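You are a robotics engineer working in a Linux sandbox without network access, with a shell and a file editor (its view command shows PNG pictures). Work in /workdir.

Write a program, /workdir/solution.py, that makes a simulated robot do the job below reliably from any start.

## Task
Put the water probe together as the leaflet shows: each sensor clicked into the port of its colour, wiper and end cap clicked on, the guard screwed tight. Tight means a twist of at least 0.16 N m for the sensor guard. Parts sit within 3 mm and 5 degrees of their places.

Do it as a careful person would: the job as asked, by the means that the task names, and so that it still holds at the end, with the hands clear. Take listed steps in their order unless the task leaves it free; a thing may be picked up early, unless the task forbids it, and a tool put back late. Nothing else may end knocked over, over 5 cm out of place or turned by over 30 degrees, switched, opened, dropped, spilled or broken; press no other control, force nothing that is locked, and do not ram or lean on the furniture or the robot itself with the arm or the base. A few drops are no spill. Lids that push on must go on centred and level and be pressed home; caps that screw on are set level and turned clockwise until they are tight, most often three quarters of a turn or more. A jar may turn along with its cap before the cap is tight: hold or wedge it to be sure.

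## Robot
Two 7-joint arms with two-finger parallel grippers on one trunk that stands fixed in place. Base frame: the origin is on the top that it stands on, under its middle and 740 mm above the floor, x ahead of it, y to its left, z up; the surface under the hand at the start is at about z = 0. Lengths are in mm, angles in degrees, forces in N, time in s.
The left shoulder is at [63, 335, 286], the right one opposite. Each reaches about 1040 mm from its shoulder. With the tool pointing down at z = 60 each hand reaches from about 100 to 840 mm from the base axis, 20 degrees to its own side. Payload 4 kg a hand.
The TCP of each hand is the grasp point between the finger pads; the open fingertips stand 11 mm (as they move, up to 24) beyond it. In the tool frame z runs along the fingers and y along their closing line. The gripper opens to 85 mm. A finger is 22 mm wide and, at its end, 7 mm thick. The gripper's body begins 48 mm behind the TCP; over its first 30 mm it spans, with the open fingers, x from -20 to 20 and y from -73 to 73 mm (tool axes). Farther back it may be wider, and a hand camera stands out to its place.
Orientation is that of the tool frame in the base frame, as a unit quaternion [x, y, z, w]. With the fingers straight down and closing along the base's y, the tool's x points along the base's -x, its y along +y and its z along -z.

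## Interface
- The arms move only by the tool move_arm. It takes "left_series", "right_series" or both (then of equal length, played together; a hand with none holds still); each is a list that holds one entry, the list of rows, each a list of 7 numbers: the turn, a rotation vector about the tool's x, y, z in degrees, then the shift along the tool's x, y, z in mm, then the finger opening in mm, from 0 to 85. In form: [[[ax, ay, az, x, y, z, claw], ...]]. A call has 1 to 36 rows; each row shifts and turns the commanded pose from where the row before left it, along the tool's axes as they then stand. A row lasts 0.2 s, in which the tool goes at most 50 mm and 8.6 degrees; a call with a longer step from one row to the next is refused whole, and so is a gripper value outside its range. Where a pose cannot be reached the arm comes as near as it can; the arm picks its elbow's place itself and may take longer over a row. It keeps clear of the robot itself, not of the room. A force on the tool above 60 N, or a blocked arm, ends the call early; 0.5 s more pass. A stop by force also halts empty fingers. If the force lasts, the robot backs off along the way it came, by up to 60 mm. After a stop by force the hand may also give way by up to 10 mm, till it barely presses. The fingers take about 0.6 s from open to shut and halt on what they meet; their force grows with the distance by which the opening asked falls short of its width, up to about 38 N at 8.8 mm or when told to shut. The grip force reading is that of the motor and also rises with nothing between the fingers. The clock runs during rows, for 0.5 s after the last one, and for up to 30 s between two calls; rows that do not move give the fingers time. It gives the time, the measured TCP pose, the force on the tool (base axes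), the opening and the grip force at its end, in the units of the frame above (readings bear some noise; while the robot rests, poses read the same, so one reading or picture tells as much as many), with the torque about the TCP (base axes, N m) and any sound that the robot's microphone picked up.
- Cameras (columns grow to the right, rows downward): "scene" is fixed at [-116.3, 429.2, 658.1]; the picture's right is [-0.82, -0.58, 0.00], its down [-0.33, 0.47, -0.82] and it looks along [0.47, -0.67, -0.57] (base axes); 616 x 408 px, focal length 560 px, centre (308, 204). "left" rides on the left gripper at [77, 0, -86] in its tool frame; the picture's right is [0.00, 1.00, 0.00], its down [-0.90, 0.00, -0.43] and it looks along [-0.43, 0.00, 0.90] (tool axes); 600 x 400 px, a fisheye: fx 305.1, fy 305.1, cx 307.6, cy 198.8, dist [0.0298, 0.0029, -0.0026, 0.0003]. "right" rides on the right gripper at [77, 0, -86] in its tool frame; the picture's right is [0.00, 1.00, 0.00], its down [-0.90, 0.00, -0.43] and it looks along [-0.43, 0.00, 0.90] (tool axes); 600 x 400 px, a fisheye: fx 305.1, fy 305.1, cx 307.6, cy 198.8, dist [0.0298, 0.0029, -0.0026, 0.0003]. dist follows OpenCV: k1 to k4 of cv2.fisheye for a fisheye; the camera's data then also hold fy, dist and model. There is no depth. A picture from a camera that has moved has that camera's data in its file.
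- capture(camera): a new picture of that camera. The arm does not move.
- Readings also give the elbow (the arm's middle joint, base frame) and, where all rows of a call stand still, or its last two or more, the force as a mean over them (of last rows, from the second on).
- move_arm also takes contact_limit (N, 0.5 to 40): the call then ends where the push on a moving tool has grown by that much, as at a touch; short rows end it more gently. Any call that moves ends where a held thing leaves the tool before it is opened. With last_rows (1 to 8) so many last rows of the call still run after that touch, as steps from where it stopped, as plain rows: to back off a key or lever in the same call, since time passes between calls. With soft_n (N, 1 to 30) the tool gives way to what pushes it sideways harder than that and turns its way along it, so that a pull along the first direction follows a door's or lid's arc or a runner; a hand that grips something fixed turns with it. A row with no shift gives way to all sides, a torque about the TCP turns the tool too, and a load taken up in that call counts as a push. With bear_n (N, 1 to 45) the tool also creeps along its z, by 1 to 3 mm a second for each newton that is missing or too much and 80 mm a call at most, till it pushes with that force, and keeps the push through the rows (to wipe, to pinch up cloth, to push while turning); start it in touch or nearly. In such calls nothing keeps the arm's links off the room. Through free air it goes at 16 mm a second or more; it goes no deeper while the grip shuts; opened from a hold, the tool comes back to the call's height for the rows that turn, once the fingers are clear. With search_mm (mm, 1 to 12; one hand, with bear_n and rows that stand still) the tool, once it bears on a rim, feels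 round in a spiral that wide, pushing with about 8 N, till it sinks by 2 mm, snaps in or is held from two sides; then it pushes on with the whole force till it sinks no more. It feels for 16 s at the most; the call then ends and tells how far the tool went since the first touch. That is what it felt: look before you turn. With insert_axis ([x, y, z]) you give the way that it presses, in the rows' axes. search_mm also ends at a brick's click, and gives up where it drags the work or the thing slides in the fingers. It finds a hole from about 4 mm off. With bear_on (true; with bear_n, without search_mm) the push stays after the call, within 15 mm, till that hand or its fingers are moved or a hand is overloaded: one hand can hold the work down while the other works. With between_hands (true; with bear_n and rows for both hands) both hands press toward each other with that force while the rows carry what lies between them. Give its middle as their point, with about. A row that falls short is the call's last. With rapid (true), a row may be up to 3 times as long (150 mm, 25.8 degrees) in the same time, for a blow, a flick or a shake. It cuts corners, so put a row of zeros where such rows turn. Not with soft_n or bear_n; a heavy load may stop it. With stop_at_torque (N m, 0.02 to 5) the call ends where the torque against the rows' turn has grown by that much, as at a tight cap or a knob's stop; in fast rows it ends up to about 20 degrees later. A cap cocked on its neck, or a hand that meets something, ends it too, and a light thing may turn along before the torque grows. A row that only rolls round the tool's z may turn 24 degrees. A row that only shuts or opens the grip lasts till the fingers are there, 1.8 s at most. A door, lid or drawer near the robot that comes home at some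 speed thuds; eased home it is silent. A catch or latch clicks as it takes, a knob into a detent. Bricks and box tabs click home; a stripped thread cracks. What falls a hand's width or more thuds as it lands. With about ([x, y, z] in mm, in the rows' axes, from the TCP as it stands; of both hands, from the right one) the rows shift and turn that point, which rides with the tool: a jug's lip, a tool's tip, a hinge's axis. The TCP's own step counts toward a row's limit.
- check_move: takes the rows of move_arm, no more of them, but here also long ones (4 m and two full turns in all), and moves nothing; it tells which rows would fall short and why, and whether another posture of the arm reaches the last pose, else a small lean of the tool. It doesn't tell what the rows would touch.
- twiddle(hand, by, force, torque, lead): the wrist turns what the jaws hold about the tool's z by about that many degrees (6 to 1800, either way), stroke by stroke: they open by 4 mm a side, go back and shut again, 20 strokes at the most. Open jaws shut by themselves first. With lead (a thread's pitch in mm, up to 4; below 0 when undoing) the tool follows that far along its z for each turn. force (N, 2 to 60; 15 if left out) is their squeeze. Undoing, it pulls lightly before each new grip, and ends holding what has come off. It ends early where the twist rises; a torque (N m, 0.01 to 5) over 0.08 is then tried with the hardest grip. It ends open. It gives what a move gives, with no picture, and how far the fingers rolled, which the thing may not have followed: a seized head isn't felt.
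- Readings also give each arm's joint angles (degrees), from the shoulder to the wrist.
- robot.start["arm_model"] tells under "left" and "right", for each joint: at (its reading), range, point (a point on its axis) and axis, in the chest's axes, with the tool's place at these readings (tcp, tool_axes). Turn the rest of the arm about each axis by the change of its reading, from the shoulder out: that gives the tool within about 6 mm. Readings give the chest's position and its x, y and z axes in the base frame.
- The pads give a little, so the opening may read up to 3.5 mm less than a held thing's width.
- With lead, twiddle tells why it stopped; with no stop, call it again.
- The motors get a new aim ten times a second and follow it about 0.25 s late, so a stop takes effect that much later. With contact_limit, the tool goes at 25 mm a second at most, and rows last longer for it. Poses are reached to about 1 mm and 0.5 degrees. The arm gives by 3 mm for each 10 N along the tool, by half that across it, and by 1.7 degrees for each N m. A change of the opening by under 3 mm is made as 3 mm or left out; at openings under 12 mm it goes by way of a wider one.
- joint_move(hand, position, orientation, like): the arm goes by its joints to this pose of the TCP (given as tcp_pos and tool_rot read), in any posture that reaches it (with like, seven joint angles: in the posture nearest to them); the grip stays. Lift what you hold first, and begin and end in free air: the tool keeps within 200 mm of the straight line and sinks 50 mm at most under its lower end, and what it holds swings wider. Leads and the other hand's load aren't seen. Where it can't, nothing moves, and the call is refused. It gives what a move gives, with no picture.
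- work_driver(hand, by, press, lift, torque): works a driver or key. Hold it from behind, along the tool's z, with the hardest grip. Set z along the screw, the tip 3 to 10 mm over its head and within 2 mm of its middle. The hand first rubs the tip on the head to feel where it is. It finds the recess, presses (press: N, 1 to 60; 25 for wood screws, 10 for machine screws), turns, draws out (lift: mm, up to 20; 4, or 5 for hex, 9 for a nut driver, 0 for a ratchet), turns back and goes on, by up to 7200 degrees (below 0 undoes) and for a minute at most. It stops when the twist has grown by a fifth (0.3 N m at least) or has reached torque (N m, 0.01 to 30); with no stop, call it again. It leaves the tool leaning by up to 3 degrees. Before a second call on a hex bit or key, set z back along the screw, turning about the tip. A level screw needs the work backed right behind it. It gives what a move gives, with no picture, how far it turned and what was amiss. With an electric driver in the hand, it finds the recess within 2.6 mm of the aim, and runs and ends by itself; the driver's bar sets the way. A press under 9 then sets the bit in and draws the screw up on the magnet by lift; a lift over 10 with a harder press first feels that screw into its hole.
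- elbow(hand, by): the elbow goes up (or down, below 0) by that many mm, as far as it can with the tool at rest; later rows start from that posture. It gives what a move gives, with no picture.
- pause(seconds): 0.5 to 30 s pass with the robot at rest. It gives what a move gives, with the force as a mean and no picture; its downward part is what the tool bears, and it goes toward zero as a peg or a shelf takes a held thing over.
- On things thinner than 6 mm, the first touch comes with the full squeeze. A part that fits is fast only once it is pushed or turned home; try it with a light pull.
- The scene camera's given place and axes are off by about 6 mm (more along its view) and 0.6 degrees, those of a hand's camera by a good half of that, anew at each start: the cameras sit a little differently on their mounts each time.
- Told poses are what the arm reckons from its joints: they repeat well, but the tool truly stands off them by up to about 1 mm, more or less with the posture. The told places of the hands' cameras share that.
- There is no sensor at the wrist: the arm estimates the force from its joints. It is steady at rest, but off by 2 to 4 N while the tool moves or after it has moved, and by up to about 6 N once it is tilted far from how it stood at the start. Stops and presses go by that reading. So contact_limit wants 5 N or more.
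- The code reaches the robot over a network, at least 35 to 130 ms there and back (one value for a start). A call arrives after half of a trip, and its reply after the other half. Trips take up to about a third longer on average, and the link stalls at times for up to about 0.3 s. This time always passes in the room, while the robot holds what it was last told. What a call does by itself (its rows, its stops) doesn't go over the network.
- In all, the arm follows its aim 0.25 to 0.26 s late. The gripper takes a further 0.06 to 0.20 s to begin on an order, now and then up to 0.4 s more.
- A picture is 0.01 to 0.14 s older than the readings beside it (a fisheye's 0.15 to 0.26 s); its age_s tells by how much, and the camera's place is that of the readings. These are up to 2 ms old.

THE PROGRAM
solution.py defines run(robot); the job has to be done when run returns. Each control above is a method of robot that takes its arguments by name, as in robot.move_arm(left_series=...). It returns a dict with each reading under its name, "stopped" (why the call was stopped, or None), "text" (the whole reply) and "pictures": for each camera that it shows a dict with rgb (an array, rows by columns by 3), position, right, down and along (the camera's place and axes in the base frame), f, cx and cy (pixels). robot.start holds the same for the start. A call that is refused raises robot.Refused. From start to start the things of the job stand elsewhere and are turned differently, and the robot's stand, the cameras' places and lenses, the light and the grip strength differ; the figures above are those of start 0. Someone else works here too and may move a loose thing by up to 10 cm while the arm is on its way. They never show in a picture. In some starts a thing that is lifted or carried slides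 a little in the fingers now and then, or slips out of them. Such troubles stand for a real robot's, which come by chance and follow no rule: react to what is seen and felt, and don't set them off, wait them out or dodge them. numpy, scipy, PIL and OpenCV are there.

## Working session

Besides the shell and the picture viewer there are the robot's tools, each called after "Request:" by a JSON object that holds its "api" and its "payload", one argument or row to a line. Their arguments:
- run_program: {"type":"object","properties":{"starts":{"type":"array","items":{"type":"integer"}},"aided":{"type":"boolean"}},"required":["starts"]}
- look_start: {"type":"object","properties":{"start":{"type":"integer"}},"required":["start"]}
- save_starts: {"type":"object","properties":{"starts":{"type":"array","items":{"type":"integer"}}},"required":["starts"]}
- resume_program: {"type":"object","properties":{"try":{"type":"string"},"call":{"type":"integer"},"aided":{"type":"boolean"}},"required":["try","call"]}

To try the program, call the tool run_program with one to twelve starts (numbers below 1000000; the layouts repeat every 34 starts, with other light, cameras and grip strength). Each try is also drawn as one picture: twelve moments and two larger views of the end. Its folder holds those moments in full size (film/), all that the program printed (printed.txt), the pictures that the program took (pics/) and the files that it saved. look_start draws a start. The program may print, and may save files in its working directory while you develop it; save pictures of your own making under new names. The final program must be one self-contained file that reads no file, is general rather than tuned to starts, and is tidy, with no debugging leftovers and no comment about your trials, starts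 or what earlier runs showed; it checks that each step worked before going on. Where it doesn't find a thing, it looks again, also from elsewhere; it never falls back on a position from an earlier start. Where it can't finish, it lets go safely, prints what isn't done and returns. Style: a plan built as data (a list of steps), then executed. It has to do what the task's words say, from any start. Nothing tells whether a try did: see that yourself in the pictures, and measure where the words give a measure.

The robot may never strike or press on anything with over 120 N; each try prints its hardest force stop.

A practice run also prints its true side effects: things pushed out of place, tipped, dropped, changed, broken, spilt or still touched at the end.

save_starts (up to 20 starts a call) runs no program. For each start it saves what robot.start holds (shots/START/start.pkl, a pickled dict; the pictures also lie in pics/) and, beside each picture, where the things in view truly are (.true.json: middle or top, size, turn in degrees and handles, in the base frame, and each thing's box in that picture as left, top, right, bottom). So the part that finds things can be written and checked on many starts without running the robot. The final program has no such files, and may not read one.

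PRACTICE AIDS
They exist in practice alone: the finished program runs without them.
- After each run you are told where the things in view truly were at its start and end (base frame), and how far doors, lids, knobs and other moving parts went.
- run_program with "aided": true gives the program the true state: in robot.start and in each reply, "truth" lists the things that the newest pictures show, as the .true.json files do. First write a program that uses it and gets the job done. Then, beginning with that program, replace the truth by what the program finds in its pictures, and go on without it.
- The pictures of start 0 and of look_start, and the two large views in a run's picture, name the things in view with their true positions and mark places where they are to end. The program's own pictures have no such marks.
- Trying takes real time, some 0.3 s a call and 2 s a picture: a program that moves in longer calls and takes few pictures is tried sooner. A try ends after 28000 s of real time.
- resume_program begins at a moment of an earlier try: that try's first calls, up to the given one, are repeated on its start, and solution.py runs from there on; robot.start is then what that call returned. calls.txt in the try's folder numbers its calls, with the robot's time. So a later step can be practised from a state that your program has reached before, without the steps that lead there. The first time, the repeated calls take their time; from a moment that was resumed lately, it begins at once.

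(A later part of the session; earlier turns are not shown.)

```bash
cd /workdir && ls -la . src dev runs && wc -l src/*.py dev/*.py && tail -5 runs/011_start0/calls.txt
```

```text
.:
total 72
drwxr-xr-x  8 agent agent  4096 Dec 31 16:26 .
drwxr-xr-x 22 root  root   4096 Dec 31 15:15 ..
drwxr-xr-x  2 agent agent  4096 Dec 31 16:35 dev
drwxr-xr-x  2 agent agent  4096 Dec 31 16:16 pics
drwxr-xr-x 11 agent agent  4096 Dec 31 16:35 runs
drwxr-xr-x 36 agent agent  4096 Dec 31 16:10 shots
-rw-r--r--  1 agent agent 35526 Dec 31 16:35 solution.py
drwxr-xr-x  2 agent agent  4096 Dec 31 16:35 src
drwxr-xr-x  3 agent agent  4096 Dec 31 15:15 start0
-rw-r--r--  1 agent agent   865 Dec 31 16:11 tab.py

dev:
total 84
drwxr-xr-x 2 agent agent 4096 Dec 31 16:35 .
drwxr-xr-x 8 agent agent 4096 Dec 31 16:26 ..
-rw-r--r-- 1 agent agent 4248 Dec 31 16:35 aid.py
-rw-r--r-- 1 agent agent 7189 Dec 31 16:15 b1.py
-rw-r--r-- 1 agent agent 8744 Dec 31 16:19 b2.py
-rw-r--r-- 1 agent agent 2056 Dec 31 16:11 base0.py
-rw-r--r-- 1 agent agent 1379 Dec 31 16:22 cam0.py
-rw-r--r-- 1 agent agent 3698 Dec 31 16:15 kin.py
-rw-r--r-- 1 agent agent 1243 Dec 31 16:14 kin0.py
-rw-r--r-- 1 agent agent 1466 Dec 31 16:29 lib.py
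-rwxr-xr-x 1 agent agent  116 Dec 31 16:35 mk.sh
-rw-r--r-- 1 agent agent  549 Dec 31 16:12 mont.py
-rw-r--r-- 1 agent agent  278 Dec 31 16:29 mountL0.pkl
-rw-r--r-- 1 agent agent  642 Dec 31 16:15 t1.py
-rw-r--r-- 1 agent agent 1634 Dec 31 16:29 t2.py
-rw-r--r-- 1 agent agent  707 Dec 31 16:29 t3.py
-rw-r--r-- 1 agent agent 1257 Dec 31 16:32 trace.py

runs:
total 44
drwxr-xr-x 11 agent agent 4096 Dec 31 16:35 .
drwxr-xr-x  8 agent agent 4096 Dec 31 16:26 ..
drwxr-xr-x  3 agent agent 4096 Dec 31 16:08 002_start1
drwxr-xr-x  4 agent agent 4096 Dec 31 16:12 004_start0
drwxr-xr-x  4 agent agent 4096 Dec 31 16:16 005_start0
drwxr-xr-x  4 agent agent 4096 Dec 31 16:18 006_start0
drwxr-xr-x  3 agent agent 4096 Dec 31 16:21 007_start0
drwxr-xr-x  4 agent agent 4096 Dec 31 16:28 008_start0
drwxr-xr-x  4 agent agent 4096 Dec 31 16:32 009_start0
drwxr-xr-x  3 agent agent 4096 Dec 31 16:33 010_start0
drwxr-xr-x  4 agent agent 4096 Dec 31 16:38 011_start0

src:
total 56
drwxr-xr-x 2 agent agent 4096 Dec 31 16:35 .
drwxr-xr-x 8 agent agent 4096 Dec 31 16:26 ..
-rw-r--r-- 1 agent agent  267 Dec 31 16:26 00_head.py
-rw-r--r-- 1 agent agent 1662 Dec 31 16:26 10_geometry.py
-rw-r--r-- 1 agent agent 2393 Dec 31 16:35 15_parts.py
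-rw-r--r-- 1 agent agent 5337 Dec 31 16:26 20_kinematics.py
-rw-r--r-- 1 agent agent 2270 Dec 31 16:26 30_solids.py
-rw-r--r-- 1 agent agent 8767 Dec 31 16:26 40_arm.py
-rw-r--r-- 1 agent agent 3498 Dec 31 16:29 50_view.py
-rw-r--r-- 1 agent agent 5116 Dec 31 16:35 70_grasp.py
   10 src/00_head.py
   60 src/10_geometry.py
   63 src/15_parts.py
  100 src/20_kinematics.py
   51 src/30_solids.py
  179 src/40_arm.py
   76 src/50_view.py
  117 src/70_grasp.py
   71 dev/aid.py
  144 dev/b1.py
  148 dev/b2.py
   40 dev/base0.py
   25 dev/cam0.py
   76 dev/kin.py
   22 dev/kin0.py
   23 dev/lib.py
   14 dev/mont.py
   10 dev/t1.py
   29 dev/t2.py
   11 dev/t3.py
   18 dev/trace.py
 1287 total
143 214.0 s joint_move
144 216.3 s move_arm
145 218.5 s move_arm
146 220.7 s move_arm
147 222.0 s move_arm
```

```bash
cd /workdir && cat src/00_head.py src/10_geometry.py src/15_parts.py src/20_kinematics.py src/30_solids.py
```

```text
"""Put the water probe together: four sensors, the wiper, the guard and the end cap."""

from dataclasses import dataclass

import cv2
import numpy as np
from scipy import ndimage
from scipy.optimize import least_squares
from scipy.spatial.transform import Rotation

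# ---------------------------------------------------------------- geometry

EX, EY, EZ = np.eye(3)
DOWN = np.diag([-1.0, 1.0, -1.0])


def unit(v):
    v = np.asarray(v, float)
    return v / np.linalg.norm(v, axis=-1, keepdims=True)


def wrap(degrees):
    return (degrees + 180.0) % 360.0 - 180.0


def angle_between(a, b):
    return float(np.degrees(np.arccos(np.clip(unit(a) @ unit(b), -1, 1))))


def turn(axis, degrees):
    """Rotation matrices about one axis, for one angle or an array of angles."""
    x, y, z = unit(axis)
    k = np.array([[0, -z, y], [z, 0, -x], [-y, x, 0]])
    a = np.radians(degrees)[..., None, None]
    return np.eye(3) + np.sin(a) * k + (1 - np.cos(a)) * (k @ k)


def frame(rot=np.eye(3), pos=(0, 0, 0)):
    t = np.eye(4)
    t[:3, :3], t[:3, 3] = rot, pos
    return t


def shifted(t, shift):
    return frame(t[:3, :3], t[:3, 3] + shift)


def nudge(six):
    """The frame of a shift (mm) and a rotation vector (degrees)."""
    return frame(Rotation.from_rotvec(six[3:], degrees=True).as_matrix(), six[:3])


def carry(t, points):
    return np.asarray(points, float) @ t[:3, :3].T + t[:3, 3]


def axis_frame(foot, axis):
    """A frame at foot with z along axis and y level."""
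    z = unit(axis)
    y = unit(np.cross(EZ, z)) if abs(z[2]) < 0.9 else unit(np.cross(z, EX))
    return frame(np.array([np.cross(y, z), y, z]).T, foot)


def between(a, b, share):
    """The frame part of the way from a to b."""
    spin = Rotation.from_matrix(a[:3, :3].T @ b[:3, :3]).as_rotvec()
    return frame(a[:3, :3] @ Rotation.from_rotvec(spin * share).as_matrix(),
                 a[:3, 3] + share * (b[:3, 3] - a[:3, 3]))


# ---------------------------------------------------------------- the kit


@dataclass(frozen=True)
class Part:
    """A turned part. Heights run along its axis from the foot, the end that goes on first."""

    name: str
    profile: tuple      # (from height, to height, radius, colour) for each section
    hold: float         # the height at which the fingers take it
    seat: float         # the height of its foot over the probe's top when it is home
    port: str = "centre"

    @property
    def length(self):
        return self.profile[-1][1]

    @property
    def held_section(self):
        return next(section for section in self.profile if section[0] <= self.hold < section[1])

    @property
    def width(self):
        return 2 * self.held_section[2]

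    def solids(self, place):
        solids = Solids()
        for low, high, radius, _ in self.profile:
            solids.add_rod(*carry(place, [low * EZ, high * EZ]), radius)
        return solids

    def balls(self, place):
        """Balls that fill the part."""
        balls = []
        for low, high, radius, _ in self.profile:
            size = min(radius, (high - low) / 2, 8)
            ring = turn(EZ, np.arange(0, 360, 30.0)) @ EX * (radius - size) if radius > size + 1 else np.zeros((1, 3))
            for z in np.linspace(low + size, high - size, int((high - low) / size / 1.5) + 1):
                balls += [(*point, size) for point in carry(place, ring + z * EZ)]
        return np.array(balls)


def sensor(colour, head):
    profile = ((0, 12, 3.6, "gold"), (12, 20, 6, "steel"), (20, 60, 6, colour), head)
    return Part(f"{colour} sensor", profile, hold=50, seat=-12, port=colour)


RED = sensor("red", (60, 66, 5.3, "black"))
BLUE = sensor("blue", (60, 60.1, 3.5, "steel"))
GREEN = sensor("green", (60, 68, 3.5, "steel"))
YELLOW = sensor("yellow", (60, 67, 5.3, "black"))
SENSORS = (RED, BLUE, GREEN, YELLOW)
WIPER = Part("wiper", ((0, 12, 3.6, "gold"), (12, 20, 4.7, "steel"), (20, 70.5, 3.1, "steel"),
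                       (70.5, 75, 10.6, "black"), (75, 84, 10.8, "white")), hold=77, seat=-12)
GUARD = Part("guard", ((0, 22, 29, "black"), (22, 74, 28, "bars"), (74, 96, 29, "black")), hold=85, seat=-22)
CAP = Part("end cap", ((0, 8, 26, "orange"), (8, 18, 29, "orange")), hold=13.5, seat=66)
PARTS = (*SENSORS, WIPER, GUARD, CAP)

BOARD_TOP = 8.0
PROBE_TOP = 83.0
PORT_RADIUS = 18.0


# ---------------------------------------------------------------- the robot's shape

CAMERA = frame(np.array([[0, 1, 0], [-0.9026, 0, -0.4305], [-0.4305, 0, 0.9026]]).T, (77, 0, -86))
PAD_WIDTH = 22.0


def fingertip(opening):
    """How far the fingertips stand beyond the TCP."""
    return 24.0 - 57.0 + np.sqrt(57.0 ** 2 - ((opening - 12.0) / 2) ** 2)


def hand_balls(opening):
    """Balls (x, y, z, radius in the tool frame) that fill the hand, the fingers first."""
    h, t = opening / 2, fingertip(opening)
    finger = [(x, h + 3.5, t - z, 3.5) for x in (-7.5, 0, 7.5) for z in (3.5, 10, 17, 24, 31)]
    finger += [(x, h + y, t - 0.5, 0.5) for x in (-10.5, 10.5) for y in (0.5, 6.5)]
    finger += [(x, h + 8, t - z, 5) for x in (-4, 4) for z in (12, 20, 28)]
    outer = np.array([56 + opening / 8, -62 - opening / 4.5])
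    for x in (-6, 6):
        finger += [(x, h + 9, t - 40, 9), (x, h + 23, t - 47, 11), (x, *outer, 13),
                   (x, *(outer + (h + 23, t - 47)) / 2, 13), (x, h / 2 + 11, t / 2 - 52, 13)]
    finger = np.array(finger)
    body = [(0, y, -67, 21) for y in (-24, -8, 8, 24)] + [(0, y, -90, 26) for y in (-20, 20)]
    body += [(0, 0, z, 43) for z in (-120, -150, -185, -220, -255)]
    body += [(-42, y, z, 19) for y in (-8, 8) for z in (-90, -108)]
    body += [(84, 0, -95, 22), (55, 0, -112, 12)] + [(63, y, -151, 23) for y in (-27, 0, 27)]
    return np.vstack([finger, finger * (1, -1, 1, 1), body])


class Kinematics:
    """Forward and inverse kinematics of one arm, whose axes at zero are upright and level in turn."""

    def __init__(self, model, chest):
        self.limits = np.array(model["range"], float)
        self.points = np.array(model["point"], float) + chest
        self.axes = unit(model["axis"])
        self.tcp = np.array(model["tcp"], float) + chest
        self.tool = np.array(model["tool_axes"], float).T
        points, tools, axes = self.forward(-np.array([model["at"]], float))
        self.points, self.axes = points[0], np.round(axes[0])
        self.tcp, self.tool = tools[0, :3, 3], np.round(tools[0, :3, :3])
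        self.signs = self.axes.sum(axis=1)
        self.shoulder = np.array([*self.points[0, :2], self.points[1, 2]])

    def forward(self, q):
        """Joint points, tool frames and joint axes for an array of postures."""
        rot = np.tile(np.eye(3), (len(q), 1, 1))
        shift = np.zeros((len(q), 3))
        points, axes = [], []
        for i in range(7):
            points.append(rot @ self.points[i] + shift)
            axes.append(rot @ self.axes[i])
            rot = rot @ turn(self.axes[i], q[:, i])
            shift = points[-1] - rot @ self.points[i]
        tools = np.tile(np.eye(4), (len(q), 1, 1))
        tools[:, :3, :3], tools[:, :3, 3] = rot @ self.tool, rot @ self.tcp + shift
        return np.stack(points, 1), tools, np.stack(axes, 1)

    def inverse(self, tool, twists):
        """Postures for a tool frame: four for each angle of joint 3, NaN where there is none."""
        p, rot = self.points, tool[:3, :3]
        upper, fore = p[3, 2] - p[1, 2], p[5, 2] - p[3, 2]
        out, back = p[2, 1] - p[0, 1], p[5, 1] - p[2, 1]
        w = tool[:3, 3] - rot[:, 2] * (self.tcp[2] - p[5, 2]) - self.shoulder
        t3 = np.radians(twists * self.signs[2])
        a, b = 2 * upper * fore, 2 * out * fore * np.sin(t3)
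        c = w @ w - upper ** 2 - fore ** 2 - out ** 2 - back ** 2 - 2 * out * back * np.cos(t3)
        result = []
        with np.errstate(invalid="ignore"):
            t4 = np.arctan2(b, a) + np.arccos(c / np.hypot(a, b))
            vx = fore * np.sin(t4) * np.cos(t3) - back * np.sin(t3)
            vy = fore * np.sin(t4) * np.sin(t3) + back * np.cos(t3) + out
            vz = upper + fore * np.cos(t4)
            for side in (1, -1):
                ux = side * np.sqrt(w[0] ** 2 + w[1] ** 2 - vy ** 2)
                t1 = np.arctan2(w[1], w[0]) - np.arctan2(vy, ux)
                t2 = np.arctan2(ux, w[2]) - np.arctan2(vx, vz)
                arm = np.degrees([t1, t2, t3, t4])
                m = turn(EZ, arm[0]) @ turn(EY, arm[1]) @ turn(EZ, arm[2]) @ turn(EY, arm[3])
                m = m.transpose(0, 2, 1) @ rot @ self.tool.T
                for flip in (1, -1):
                    wrist = np.degrees([np.arctan2(flip * m[:, 1, 2], flip * m[:, 0, 2]),
                                        flip * np.arccos(np.clip(m[:, 2, 2], -1, 1)),
                                        np.arctan2(flip * m[:, 2, 1], -flip * m[:, 2, 0])])
                    result.append(wrap(np.vstack([arm, wrist]).T * self.signs))
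        return np.vstack(result)

    def margin(self, q):
        """Degrees left to the nearest joint limit (the elbow's count three times, as it sets the reach)."""
        left = np.minimum(q - self.limits[:, 0], self.limits[:, 1] - q) * (1, 1, 1, 3, 1, 1, 1)
        return np.nan_to_num(left.min(axis=-1), nan=-99)

    def link_balls(self, points):
        """Balls along the upper arm and the forearm, for an array of joint points."""
        share = np.linspace(0, 1, 8)[None, 1:, None]
        upper = points[:, 1:2] + share * (points[:, 3:4] - points[:, 1:2])
        fore = points[:, 3:4] + share * (points[:, 5:6] - points[:, 3:4])
        return np.concatenate([upper, fore], 1), np.array([52.0] * 5 + [58, 64, 56, 52, 48, 46, 46, 48, 52])


# ---------------------------------------------------------------- what the arms keep clear of


class Solids:
    """Boxes and cylinders, each given by the frame of its middle and its half sizes."""

    def __init__(self, boxes=(), cylinders=()):
        self.boxes, self.cylinders = list(boxes), list(cylinders)

    def __add__(self, other):
        return Solids(self.boxes + other.boxes, self.cylinders + other.cylinders)

    def add_box(self, base, low, high):
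        low, high = np.array(low, float), np.array(high, float)
        self.boxes.append((base @ frame(pos=(low + high) / 2), (high - low) / 2))

    def add_rod(self, a, b, radius):
        a, b = np.array(a, float), np.array(b, float)
        self.cylinders.append((axis_frame((a + b) / 2, b - a), (radius, np.linalg.norm(b - a) / 2)))

    def gap(self, centres, radii):
        """The least distance to any solid for each set of balls [sets, balls, 3]; below 0 inside."""
        flat = centres.reshape(-1, 3).T.astype(np.float32)
        least = np.full(flat.shape[1], 1e4, np.float32)
        for t, half in self.boxes + self.cylinders:
            rot = t[:3, :3].T.astype(np.float32)
            local = np.abs(rot @ flat - (rot @ t[:3, 3].astype(np.float32))[:, None])
            if len(half) == 2:
                local = np.array([np.sqrt(local[0] ** 2 + local[1] ** 2), local[2]])
            local -= np.array(half, np.float32)[:, None]
            outside = np.sqrt((np.maximum(local, 0) ** 2).sum(axis=0))
            np.minimum(least, outside + np.minimum(local.max(axis=0), 0), out=least)
        return (least.reshape(centres.shape[:-1]) - radii).min(axis=-1)

    def gap_at(self, tools, balls):
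        """The least distance of balls that ride with the tool, for each tool frame."""
        tools = np.asarray(tools)
        centres = balls[:, :3] @ tools[:, :3, :3].transpose(0, 2, 1) + tools[:, None, :3, 3]
        return self.gap(centres, balls[:, 3])


def trunk():
    """The camera mast between the arms."""
    solids = Solids()
    solids.add_rod((0, 0, 0), (0, 0, 95), 55)
    solids.add_box(frame(), (-115, -35, 75), (90, 35, 110))
    solids.add_rod((0, 0, 90), (-215, 0, 900), 26)
    solids.add_box(frame(), (-290, -110, 780), (-60, 110, 1050))
    return solids
```

```bash
cd /workdir && cat src/40_arm.py src/50_view.py
```

```text
# ---------------------------------------------------------------- moving an arm


class Setback(Exception):
    """A step did not work out and may be tried again."""


class Arm:
    """One arm: its readings, its moves and the planning of its postures and paths."""

    TWISTS = np.arange(-168.0, 169.0, 8.0)

    def __init__(self, robot, side, state):
        self.robot, self.side, self.state = robot, side, state
        self.kin = Kinematics(robot.start["arm_model"][side], np.array(robot.start["chest position"]))
        self.opening = float(np.clip(self.read("gripper_width"), 0, 85))
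        self.other = None
        self.load = np.zeros((0, 4))
        self.mount = np.eye(4)
        self.calibrated = False

    def read(self, name):
        return np.array(self.state[f"{self.side}_{name}"], float)

    @property
    def tool(self):
        return frame(Rotation.from_quat(self.read("tool_rot")).as_matrix(), self.read("tcp_pos"))

    @property
    def posture(self):
        return self.read("joint angles")

    def call(self, control, **arguments):
        try:
            reply = getattr(self.robot, control)(**arguments)
        except self.robot.Refused as refusal:
            raise Setback(f"{control} was refused: {refusal}") from None
        self.state.update(reply)
        trace(self, control, arguments, reply)  # DEV
        return reply

    def rows_to(self, goal, step):
        """Rows for a straight move to a tool frame, at step mm a row."""
        start = self.tool
        spin = Rotation.from_matrix(start[:3, :3].T @ goal[:3, :3]).as_rotvec(degrees=True)
        shift = goal[:3, 3] - start[:3, 3]
        count = int(np.clip(np.ceil(max(np.linalg.norm(shift) / step, np.linalg.norm(spin) / 5)), 1, 34))
        return [[*spin / count, *between(start, goal, i / count)[:3, :3].T @ shift / count, self.opening]
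                for i in range(count)]

    def play(self, rows, **options):
        rows = [[float(value) for value in row] for row in rows]
        return self.call("move_arm", **{f"{self.side}_series": [rows]}, **options)

    def still(self, count):
        return [[0, 0, 0, 0, 0, 0, self.opening]] * count

    def slide(self, goal, step=20.0, **options):
        return self.play(self.rows_to(goal, step), **options)

    def set_opening(self, opening):
        self.opening = float(opening)
        return self.play(self.still(2))

    def solids(self):
        """This arm as it stands, as an obstacle for the other."""
        points = self.kin.forward(self.posture[None])[0][0]
        solids, tool = self.column(), self.tool
        for a, b, radius in ((points[1], points[3], 62), (points[3], points[5], 56), (points[5], tool[:3, 3], 50)):
            solids.add_rod(a - 50 * unit(b - a), b + 50 * unit(b - a), radius)
        solids.add_box(tool, (-56, -78, -175), (105, 78, 25))
        return solids

    def column(self):
        solids = Solids()
        foot = self.kin.shoulder * (1, 1, 0)
        solids.add_rod(foot, foot + 200 * EZ, 52)
        solids.add_rod(foot + 200 * EZ, self.kin.shoulder + 50 * EZ, 68)
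        return solids

    def link_gap(self, q, room):
        """Clearance of the links from the room, and of the whole arm from the robot itself."""
        points, tools, _ = self.kin.forward(q)
        centres, radii = self.kin.link_balls(points)
        others = trunk() + self.other.solids()
        gap = np.minimum((room + others).gap(centres, radii), self.column().gap(centres[:, 7:], radii[7:]))
        hand = np.array([(0, -35, -40, 55), (0, 35, -40, 55), (0, 0, -100, 60), (70, 0, -100, 35),
                         (55, 0, -150, 50), (0, 0, -170, 45), (0, 0, -240, 45)], float)
        gap = np.minimum(gap, (others + self.column()).gap_at(tools, hand))
        held = hand[:, :3] @ tools[:, :3, :3].transpose(0, 2, 1) + tools[:, None, :3, 3]
        apart = np.linalg.norm(held[:, :, None] - centres[:, None, :5], axis=-1) - hand[:, 3:] - radii[:5]
        return np.minimum(gap, apart.min(axis=(1, 2)))

    def best_posture(self, tools, room, near=None):
        """The cost and the posture at the first of these tool frames from which all are reached."""
        q = np.array([self.kin.inverse(tool, self.TWISTS) for tool in tools])
        margin = self.kin.margin(q).min(axis=0)
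        sweep = np.nan_to_num(np.abs(q - q[0]), nan=999).max(axis=(0, 2))
        usable = (margin > 5) & (sweep < 70)
        if not usable.any():
            return np.inf, None
        q, margin, sweep = q[:, usable], margin[usable], sweep[usable]
        gap = self.link_gap(q.reshape(-1, 7), room).reshape(len(tools), -1).min(axis=0)
        elbow = self.kin.forward(q[-1])[0][:, 3, 2]
        travel = np.abs(q[0] - (self.posture if near is None else near))
        cost = (np.maximum(30 - margin, 0) + np.maximum(60 - gap, 0) / 2 + np.maximum(560 - elbow, 0) / 12
                + np.maximum(22 - np.abs(q[:, :, 5]).min(axis=0), 0) / 2 + np.maximum(35 - q[:, :, 3].min(axis=0), 0)
                + sweep / 8 + travel.max(axis=1) / 14 + travel.sum(axis=1) / 60)
        cost[gap < 15] = np.inf
        best = np.argmin(cost)
        return cost[best], q[0, best]

    def path_cost(self, a, b, room, spare):
        """The cost of the straight way between two postures; infinite where it comes too near anything."""
        span = np.abs(b - a).max()
        q = a + np.linspace(0, 1, int(span / 2.5) + 2)[:, None] * (b - a)
        tools = self.kin.forward(q)[1]
        balls = np.vstack([hand_balls(self.opening), self.load])
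        gap = np.minimum(room.gap_at(tools, balls), self.link_gap(q, room))
        tcp = tools[:, :3, 3]
        allowed = np.full(len(q), 30.0)
        for end, end_gap in spare:
            allowed = np.minimum(allowed, end_gap - 2 + np.abs(q - end).max(axis=1))
        if (gap < allowed).any():
            return np.inf
        way = np.linalg.norm(np.diff(tcp, axis=0), axis=1)
        return span + (way * (1 + np.maximum(tcp[1:, 2] - 250, 0) / 150)).sum() / 6

    def plan_path(self, goal, room):
        """Postures from the present one to goal with free straight ways between them."""
        ends = np.array([self.posture, goal])
        tools = self.kin.forward(ends)[1]
        balls = np.vstack([hand_balls(self.opening), self.load])
        spare = list(zip(ends, np.minimum(room.gap_at(tools, balls), self.link_gap(ends, room))))
        best = (self.path_cost(*ends, room, spare), [goal])
        if best[0] < 160:
            return best[1]
        random = np.random.default_rng(0)
        reached = [[(0.0, [ends[0]])], [(0.0, [ends[1]])]]
        for spread in (10, 18, 28, 40, 55, 70):
            share = random.uniform(0.05, 0.95, (600, 1))
            vias = ends[0] + share * (ends[1] - ends[0]) + random.normal(0, spread, (600, 7))
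            vias = vias[self.kin.margin(vias) > 8]
            via_tools = self.kin.forward(vias)[1]
            free = np.minimum(room.gap_at(via_tools, balls), self.link_gap(vias, room)) > 45
            detour = np.linalg.norm(via_tools[:, None, :3, 3] - tools[:, :3, 3], axis=-1).sum(axis=1)
            for via in vias[free][np.argsort(detour[free])[:24]]:
                ways = [self.connect(tree, via, room, spare) for tree in reached]
                if all(ways) and ways[0][0] + ways[1][0] < best[0]:
                    best = (ways[0][0] + ways[1][0], ways[0][1][1:] + ways[1][1][-2::-1])
            if best[0] < np.inf and spread > 10:
                return best[1]
        raise Setback(f"the {self.side} arm finds no free way")

    def connect(self, tree, via, room, spare):
        """Join via to the root of a tree of ways, or to its nearest branch."""
        nearest = min(tree, key=lambda way: np.abs(way[1][-1] - via).max())
        for cost, way in [tree[0]] + ([] if nearest is tree[0] else [nearest]):
            cost += self.path_cost(way[-1], via, room, spare)
            if cost < np.inf:
                tree.append((cost, way + [via]))
                return tree[-1]
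        return None

    def travel(self, goal, room):
        """Go to a posture through free air, in short joint moves."""
        start = self.posture
        for via in self.plan_path(goal, room):
            count = int(np.abs(via - start).max() / 60) + 1
            for i in range(1, count + 1):
                q = start + (via - start) * i / count
                tool = self.kin.forward(q[None])[1][0]
                reply = self.call("joint_move", hand=self.side, position=tool[:3, 3].tolist(), like=q.tolist(),
                                  orientation=Rotation.from_matrix(tool[:3, :3]).as_quat().tolist())
                if reply["stopped"]:
                    raise Setback(f"the {self.side} arm was stopped: {reply['stopped']}")
            start = via


# ---------------------------------------------------------------- pictures


class View:
    """A picture with its camera. A hand camera's place is corrected by its arm's mount."""

    def __init__(self, picture, arm=None):
        self.picture, self.arm = picture, arm
        self.rgb = picture["rgb"].astype(np.float32)
        axes = Rotation.from_matrix(np.array([picture[name] for name in ("right", "down", "along")]).T)
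        self.told = frame(axes.as_matrix(), picture["position"])
        self.focal = np.array([picture["f"], picture.get("fy", picture["f"])])
        self.centre = np.array([picture["cx"], picture["cy"]])
        self.dist = picture.get("dist")

    @property
    def camera(self):
        return self.told @ self.arm.mount if self.arm else self.told

    def bend(self, angle):
        """The distance from the picture's centre, in focal lengths, of a ray at this angle."""
        if self.dist is None:
            return np.tan(np.minimum(angle, 1.5))
        return angle * np.polyval([*self.dist[::-1], 1.0], angle ** 2)

    def project(self, points, camera=None):
        camera = self.camera if camera is None else camera
        local = (np.asarray(points, float) - camera[:3, 3]) @ camera[:3, :3]
        radius = np.hypot(local[..., 0], local[..., 1]) + 1e-9
        scale = self.bend(np.minimum(np.arctan2(radius, local[..., 2]), 1.6)) / radius
        return self.centre + self.focal * local[..., :2] * scale[..., None]

    def rays(self, pixels):
        flat = (np.asarray(pixels, float) - self.centre) / self.focal
        radius = np.linalg.norm(flat, axis=-1, keepdims=True) + 1e-9
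        table = np.linspace(0, 1.45, 600)
        angle = np.interp(radius, self.bend(table), table)
        return np.concatenate([np.sin(angle) * flat / radius, np.cos(angle)], -1) @ self.camera[:3, :3].T

    @staticmethod
    def sample(image, pixels):
        """The image at a grid of pixel places [rows, columns, 2]; zero outside."""
        return cv2.remap(image, pixels.astype(np.float32), None, cv2.INTER_LINEAR)


class Patch:
    """A level grid of points, for looking at a picture as if from straight above."""

    def __init__(self, low, high, z, step):
        self.step = step
        x, y = np.meshgrid(np.arange(low[0], high[0], step), np.arange(low[1], high[1], step), indexing="ij")
        self.points = np.stack([x, y, np.full(x.shape, float(z))], -1)

    def of(self, view, image):
        return view.sample(image, view.project(self.points))

    def offsets(self, reach):
        """The x and y offsets over a square kernel."""
        line = np.arange(-int(reach / self.step), int(reach / self.step) + 1) * self.step
        return np.meshgrid(line, line, indexing="ij")

    def peak(self, score):
        """The point of the highest score, between grid points, and that score."""
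        i, j = np.unravel_index(np.argmax(score[1:-1, 1:-1]), np.array(score.shape) - 2)
        point, middle = self.points[i + 1, j + 1].copy(), score[i + 1, j + 1]
        for k, (a, b) in enumerate([(score[i, j + 1], score[i + 2, j + 1]), (score[i + 1, j], score[i + 1, j + 2])]):
            point[k] += self.step * np.clip(0.5 * (a - b) / min(a + b - 2 * middle, -1e-9), -1, 1)
        return point, float(middle)


def mean_over(image, mask):
    """At each place, the mean of the image over the mask centred there."""
    kernel = mask.astype(np.float32)
    return cv2.filter2D(image, -1, kernel / kernel.sum(), borderType=cv2.BORDER_CONSTANT)
```

```bash
cd /workdir && cat src/70_grasp.py dev/aid.py dev/trace.py dev/mk.sh dev/lib.py dev/mont.py
```

```text
# ---------------------------------------------------------------- choosing a grip

STANDOFF = 55.0


def grip_frame(part, lean, inset, offset):
    """The tool in the part's frame. It leans by lean from the part's axis, and the part's hold
    lies inset from the fingertips and offset from the middle of the pads."""
    rot = turn(EY, lean) @ DOWN
    return frame(rot, part.hold * EZ - rot @ (offset, 0, fingertip(part.width) - inset))


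def grip_cost(part, grip):
    """How poor a grip is, by the length and depth of the line on which the pads meet the part."""
    low, high = (70.5, 84) if part is WIPER else part.held_section[:2]
    heights = np.arange(low + 0.25, high, 0.5)
    x, _, z = carry(np.linalg.inv(grip), heights[:, None] * EZ).T
    inside = np.minimum(PAD_WIDTH / 2 - np.abs(x), fingertip(part.width) - z)
    inside = inside[(inside > 0) & (z > fingertip(part.width) - 36)]
    if len(inside) < 12 or inside.max() < 3.4:
        return np.inf
    return max(18 - len(inside) / 2, 0) * 1.5 + max(7 - inside.max(), 0) * 3


def upright(place):
    return place[2, 2] > 0.9


def rolled(place, degrees):
    return place @ frame(turn(EZ, degrees))


def way_in(tool):
    """Tool frames from the standoff to the grip."""
    return [shifted(tool, -distance * tool[:3, 2]) for distance in (STANDOFF, 30, 15, 6, 0)]


def way_down(part, tool):
    """Tool frames from above the probe to where the fingers let the part go."""
    rise = {WIPER: 76, GUARD: 92}.get(part, 35)
    return [shifted(tool, share * rise * EZ) for share in (1, 0.6, 0.3, 0.1, 0)]


def tightness(room, ways, balls, least):
    """For each way of the tool, a cost for passing things closely; infinite under the least gap."""
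    ways = np.array(ways)
    fingers = balls[:, 3] < 6
    tips, rest = (room.gap_at(ways.reshape(-1, 4, 4), group).reshape(len(ways), -1).min(axis=1)
                  for group in (balls[fingers], balls[~fingers]))
    cost = np.maximum(5 - tips, 0) * 3 + np.maximum(25 - rest, 0)
    return np.where((tips >= least) & (rest >= 5), cost, np.inf)


def cheapest(arm, room, ways, costs, near=None):
    """The cost, posture and index of the best of these ways for one arm."""
    best = (np.inf, None, None)
    for i in np.argsort(costs):
        if costs[i] >= best[0]:
            break
        cost, posture = arm.best_posture([ways[i][0], ways[i][-1]], room, near)
        if cost + costs[i] < best[0]:
            best = (cost + costs[i], posture, i)
    return best


def pick_ways(part, place, grip, room):
    rolls = np.arange(0, 360, 15.0) if upright(place) else np.add.outer((0, 180), (-24, -12, 0, 12, 24)).ravel()
    ways = [way_in(rolled(place, roll) @ grip) for roll in rolls]
    costs = tightness(room, ways, hand_balls(open_width(part)), 0.8)
    if not upright(place):
        costs += np.abs((rolls + 90) % 180 - 90) / 2
    return ways, np.where([way[0][2, 2] < -0.2 for way in ways], costs, np.inf)


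def place_ways(part, goal, grip, room):
    ways = [way_down(part, rolled(goal, roll) @ grip) for roll in np.arange(0, 360, 15.0)]
    return ways, tightness(room, ways, hand_balls(part.width + 5), 2.0)


def open_width(part):
    return min(part.width + (14 if part.width < 30 else 24), 85)


def choose_grip(arms, part, place, goal, room):
    """The cost, arm, standoff posture and way in of the best grip that also sets the part at goal."""
    best = (np.inf, None, None, None)
    leans = (0, 12, 24, 36, 48) if upright(place) else (30, 40, 50, 60, 70, 80, 90, 100)
    leans = [(lean_cost(part, place, side * lean), side * lean) for lean in leans for side in (1, -1)]
    for base, lean in sorted(set(leans)):
        grips = [grip_frame(part, lean, inset, offset) for inset in (4, 6, 10, 15) for offset in (0, -4, 4, -7, 7)]
        options = []
        for grip in sorted(grips, key=lambda grip: grip_cost(part, grip)):
            cost = base + grip_cost(part, grip)
            if cost >= min([best[0] - 15] + [option[0] for option in options]):
                break
            picks = pick_ways(part, place, grip, room)
            if np.isfinite(picks[1]).any():
                places = place_ways(part, goal, grip, room)
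                typical = sum(np.sort(costs)[len(costs) // 12] for costs in (picks[1], places[1]))
                options.append((cost + min(typical, picks[1].min() + places[1].min() + 20), cost, picks, places))
        for _, cost, picks, places in sorted(options, key=lambda option: option[0])[:2]:
            for arm in arms:
                pick_cost, posture, index = cheapest(arm, room, *picks)
                if cost + pick_cost < best[0]:
                    total = cost + pick_cost + cheapest(arm, room, *places, near=posture)[0]
                    if total < best[0]:
                        best = (total, arm, posture, picks[0][index])
    return best


def lean_cost(part, place, lean):
    """A grip is better the less it leans, and with the camera on the side of the part's foot."""
    if upright(place):
        return abs(lean) / 2 + (lean > 0) * lean / 2
    return abs(abs(lean) - 45) / 3 + (lean > 0) * 25


def true_room(truth, skip=()):
    T = {t['name']: t for t in truth}
    b = T['probe body']; board = frame(turn(EZ, b['yaw'] + 90), (*b['centre'][:2], 0)) @ frame(pos=(15, 0, 0))
    s = Solids()
    s.add_box(frame(), (-2000, -2000, -100), (2000, 2000, 0))
    s.add_box(board, (285, -2000, 0), (600, 2000, 2000))
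    s.add_box(board, (-200, -1000, 0), (600, -680, 2000))
    s.add_box(board, (-200, 650, 0), (600, 1500, 130))
    s.add_box(board, (-100, -240, 0), (100, 240, 8))
    s.add_box(board, (-86, 48, 0), (-64, 207, 22))
    s.add_box(board, (-17, 183, 0), (7, 207, 22))
    s.add_rod(carry(board, (-15, 0, 0)), carry(board, (-15, 0, 83)), 29)
    l = T['water probe leaflet']; lf = frame(turn(EZ, l['yaw'] + 90), (*l['centre'][:2], 0)) @ frame(turn(EY, 15), (-72, 0, 0))
    s.add_box(lf, (0, -215, 0), (150, 215, 300))
    for n, t in T.items():
        if any(k in n for k in skip): continue
        c = np.array(t['centre'], float)
        if t['tilt'] < 20 and ('sensor' in n or 'cap' in n or 'wiper' in n): s.add_rod(c - EZ * t['size'][2] / 2, c + EZ * t['size'][2] / 2, t['size'][0] / 2)
        elif 'guard' in n: s.add_rod(c * (1, 1, 0), c + 30 * EZ, 55)
        elif 'wiper' in n: s.add_rod(c * (1, 1, 0), c + 14 * EZ, 42)
    return s
def arms_of(robot):
    state = dict(robot.start); A = {s: Arm(robot, s, state) for s in ('left', 'right')}
    A['left'].other, A['right'].other = A['right'], A['left']
    return A
def snap(arm, name, cam=None):
    cam = cam or arm.side
    r = arm.robot.capture(camera=cam); p = r['pictures'][cam]
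    Image.fromarray(p['rgb']).save(name + '.png')
    pickle.dump((p, r.get('truth'), {k: v for k, v in arm.state.items() if k not in ('pictures', 'truth')}), open(name + '.pkl', 'wb'))
    return p
def look_at(arm, room, target, dirs, dist, rolls=range(0, 360, 30)):
    best = (np.inf, None)
    for d in dirs:
        for roll in rolls:
            cam = axis_frame(np.array(target) - dist * unit(d), d) @ frame(turn(EZ, roll))
            tool = cam @ np.linalg.inv(CAMERA)
            if room.gap_at([tool], hand_balls(arm.opening))[0] < 20: continue
            c, q = arm.best_posture([tool], room)
            if c < best[0]: best = (c, q)
    if best[1] is None: print('no view'); return False
    arm.travel(best[1], room); return True
def go_best(arm, room, seqs):
    res = [(*arm.best_posture(s, room), s) for s in seqs]
    c, q, s = min(res, key=lambda r: r[0]); print('cost', c)
    arm.travel(q, room); return s
def extras(r): return {k:v for k,v in r.items() if not any(n in k for n in KNOWN)}
def truth_of(r,name): return [t for t in r['truth'] if name in t['name']][0]
def show(arm,s,*names):
    r=arm.state; print(s,arm.tool[:3,3],'F',arm.read('force'),'w',arm.read('gripper_width'),tr(r,*names),(r['stopped'] or '')[:60],extras(r))
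    for k in list(extras(r)): r.pop(k)
def pickplace(arm,part,place,goal,room,name):
    t0=time.process_time()
    c,a,q,way=choose_grip([arm],part,place,goal,room); grip=np.linalg.inv(place)@way[-1]
    print('grip',round(c),'lean',angle_between(-grip[:3,2],EZ),'hold in tool',carry(np.linalg.inv(grip),part.hold*EZ),'cpu',time.process_time()-t0)
    arm.set_opening(open_width(part)); arm.travel(q,room+part.solids(place)); snap(arm,name+'_pre')
    arm.slide(way[-1],contact_limit=8); snap(arm,name+'_at'); arm.set_opening(0); show(arm,'gripped',name)
    held=np.linalg.inv(arm.tool)@place; arm.load=part.balls(held)
    arm.slide(shifted(arm.tool,60*EZ)); snap(arm,name+'_held');show(arm,'lifted',name)
    ways,costs=place_ways(part,goal,np.linalg.inv(held),room)
    c,q,i=cheapest(arm,room,ways,costs); arm.travel(q,room); snap(arm,name+'_hover'); show(arm,'hover',name)
    arm.load=np.zeros((0,4))
    return ways[i]
def press(arm,top,room,name):
    ways=[[frame(turn(EZ,y)@DOWN,top+(24+h)*EZ) for h in (25,0)] for y in range(0,360,15)]
    c,q,i=cheapest(arm,room,ways,tightness(room,ways,hand_balls(0),1)); arm.set_opening(0); arm.travel(q,room)
    arm.slide(shifted(ways[i][1],-4*EZ),step=4,contact_limit=6); show(arm,'touch',name)
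    for n in (18,27,36,45):
        r=arm.play(arm.still(8),bear_n=n); show(arm,f'bear{n}',name)
        if 'heard' in r: break
    arm.play([[0,0,0,0,0,-15,0]]*4); show(arm,'up',name)
import time, pickle, os
from PIL import Image
np.set_printoptions(precision=1, suppress=True, linewidth=200)
KNOWN = ('taken','mean','time_s','chest','stopped','text','pictures','truth','tcp_pos','tool_rot','_force','wrist_torque','gripper_width','joint angles','elbow','joints allow','arm_model')
NCALL = [0]
def trace(arm, control, arguments, reply):
    NCALL[0] += 1
    if control in ('capture','check_move'): return
    extra = {k: v for k, v in reply.items() if not any(n in k for n in KNOWN)}
    opts = {k: v for k, v in arguments.items() if k not in ('hand','position','orientation','like','left_series','right_series')}
    dq = '' if 'like' not in arguments else 'dq %.0f' % np.abs(arm.posture - arguments['like']).max()
    log(f"  #{NCALL[0]} {reply['time_s']:.0f}s {arm.side[0]} {control[:5]} {opts or ''} p{arm.read('tcp_pos')} z{np.round(arm.tool[:3,2],2).tolist()} F{arm.read('force')} w{arm.read('gripper_width')} g{arm.read('grip_force')} q{arm.posture.round().astype(int)} {dq} {reply['stopped'] or ''} {extra or ''}")
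def tr(r, *names):
    return [(t['name'][:8], t['centre'], t['yaw'], t['tilt']) for t in r.get('truth', []) if any(n in t['name'] for n in names)]

def log(*a):
    with open('log.txt', 'a') as f: print(*a, file=f)

#!/bin/bash
cd /workdir; cat src/00_head.py dev/trace.py src/[1-7]*.py dev/aid.py > solution.py; cat >> solution.py
import sys,pickle,json,glob
for f in ['src/00_head.py','dev/trace.py']+sorted(glob.glob('/workdir/src/[1-9]*.py')):
    f=f if f.startswith('/') else '/workdir/'+f
    exec(compile(open(f).read(),f,'exec'))
class FakeArm:
    def __init__(s): s.mount=np.eye(4); s.calibrated=False
def grid_img(view,o,ex,ey,xr,yr,res,grid=10,gamma=1):
    xs=np.arange(xr[0],xr[1],res);ys=np.arange(yr[0],yr[1],res)
    X=np.array(o)+xs[None,:,None]*np.array(ex)+ys[:,None,None]*np.array(ey)
    uv=view.project(X).astype(np.float32)
    im=cv2.remap(view.picture['rgb'],uv[...,0],uv[...,1],cv2.INTER_CUBIC)
    im=(255*(im/255.)**gamma).astype(np.uint8)
    if grid:
        for g in range(int(np.ceil(xr[0]/grid))*grid,int(xr[1]),grid):
            c=int(round((g-xr[0])/res)); im[::4,c]=(0,255,255) if g else (255,0,0); cv2.putText(im,str(g),(c+1,10),0,.33,(255,0,255))
        for g in range(int(np.ceil(yr[0]/grid))*grid,int(yr[1]),grid):
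            c=int(round((g-yr[0])/res)); im[c,::4]=(0,255,255) if g else (255,0,0); cv2.putText(im,str(g),(1,c-1),0,.33,(255,0,255))
    return im
def save(f,ims,cols=None):
    cols=cols or len(ims); h=max(i.shape[0] for i in ims)
    rows=[np.hstack([np.pad(i,((0,max(j.shape[0] for j in ims[k:k+cols])-i.shape[0]),(0,3),(0,0))) for i in ims[k:k+cols]]) for k in range(0,len(ims),cols)]
    w=max(r.shape[1] for r in rows)
    cv2.imwrite(f,np.vstack([np.pad(r,((0,3),(0,w-r.shape[1]),(0,0))) for r in rows])[...,::-1].astype(np.uint8))
import sys
from PIL import Image
out=sys.argv[1]; cols=int(sys.argv[2]); sc=float(sys.argv[3]); fs=sys.argv[4:]
ims=[]
for f in fs:
    crop=None
    if '@' in f: f,c=f.split('@'); crop=[int(x) for x in c.split(',')]
    im=Image.open(f).convert('RGB')
    if crop: im=im.crop(crop)
    ims.append(im.resize((int(im.width*sc),int(im.height*sc)),Image.LANCZOS))
w=max(i.width for i in ims);h=max(i.height for i in ims)
W=Image.new('RGB',(w*cols,h*((len(ims)+cols-1)//cols)))
for k,i in enumerate(ims): W.paste(i,((k%cols)*w,(k//cols)*h))
W.save(out)
```

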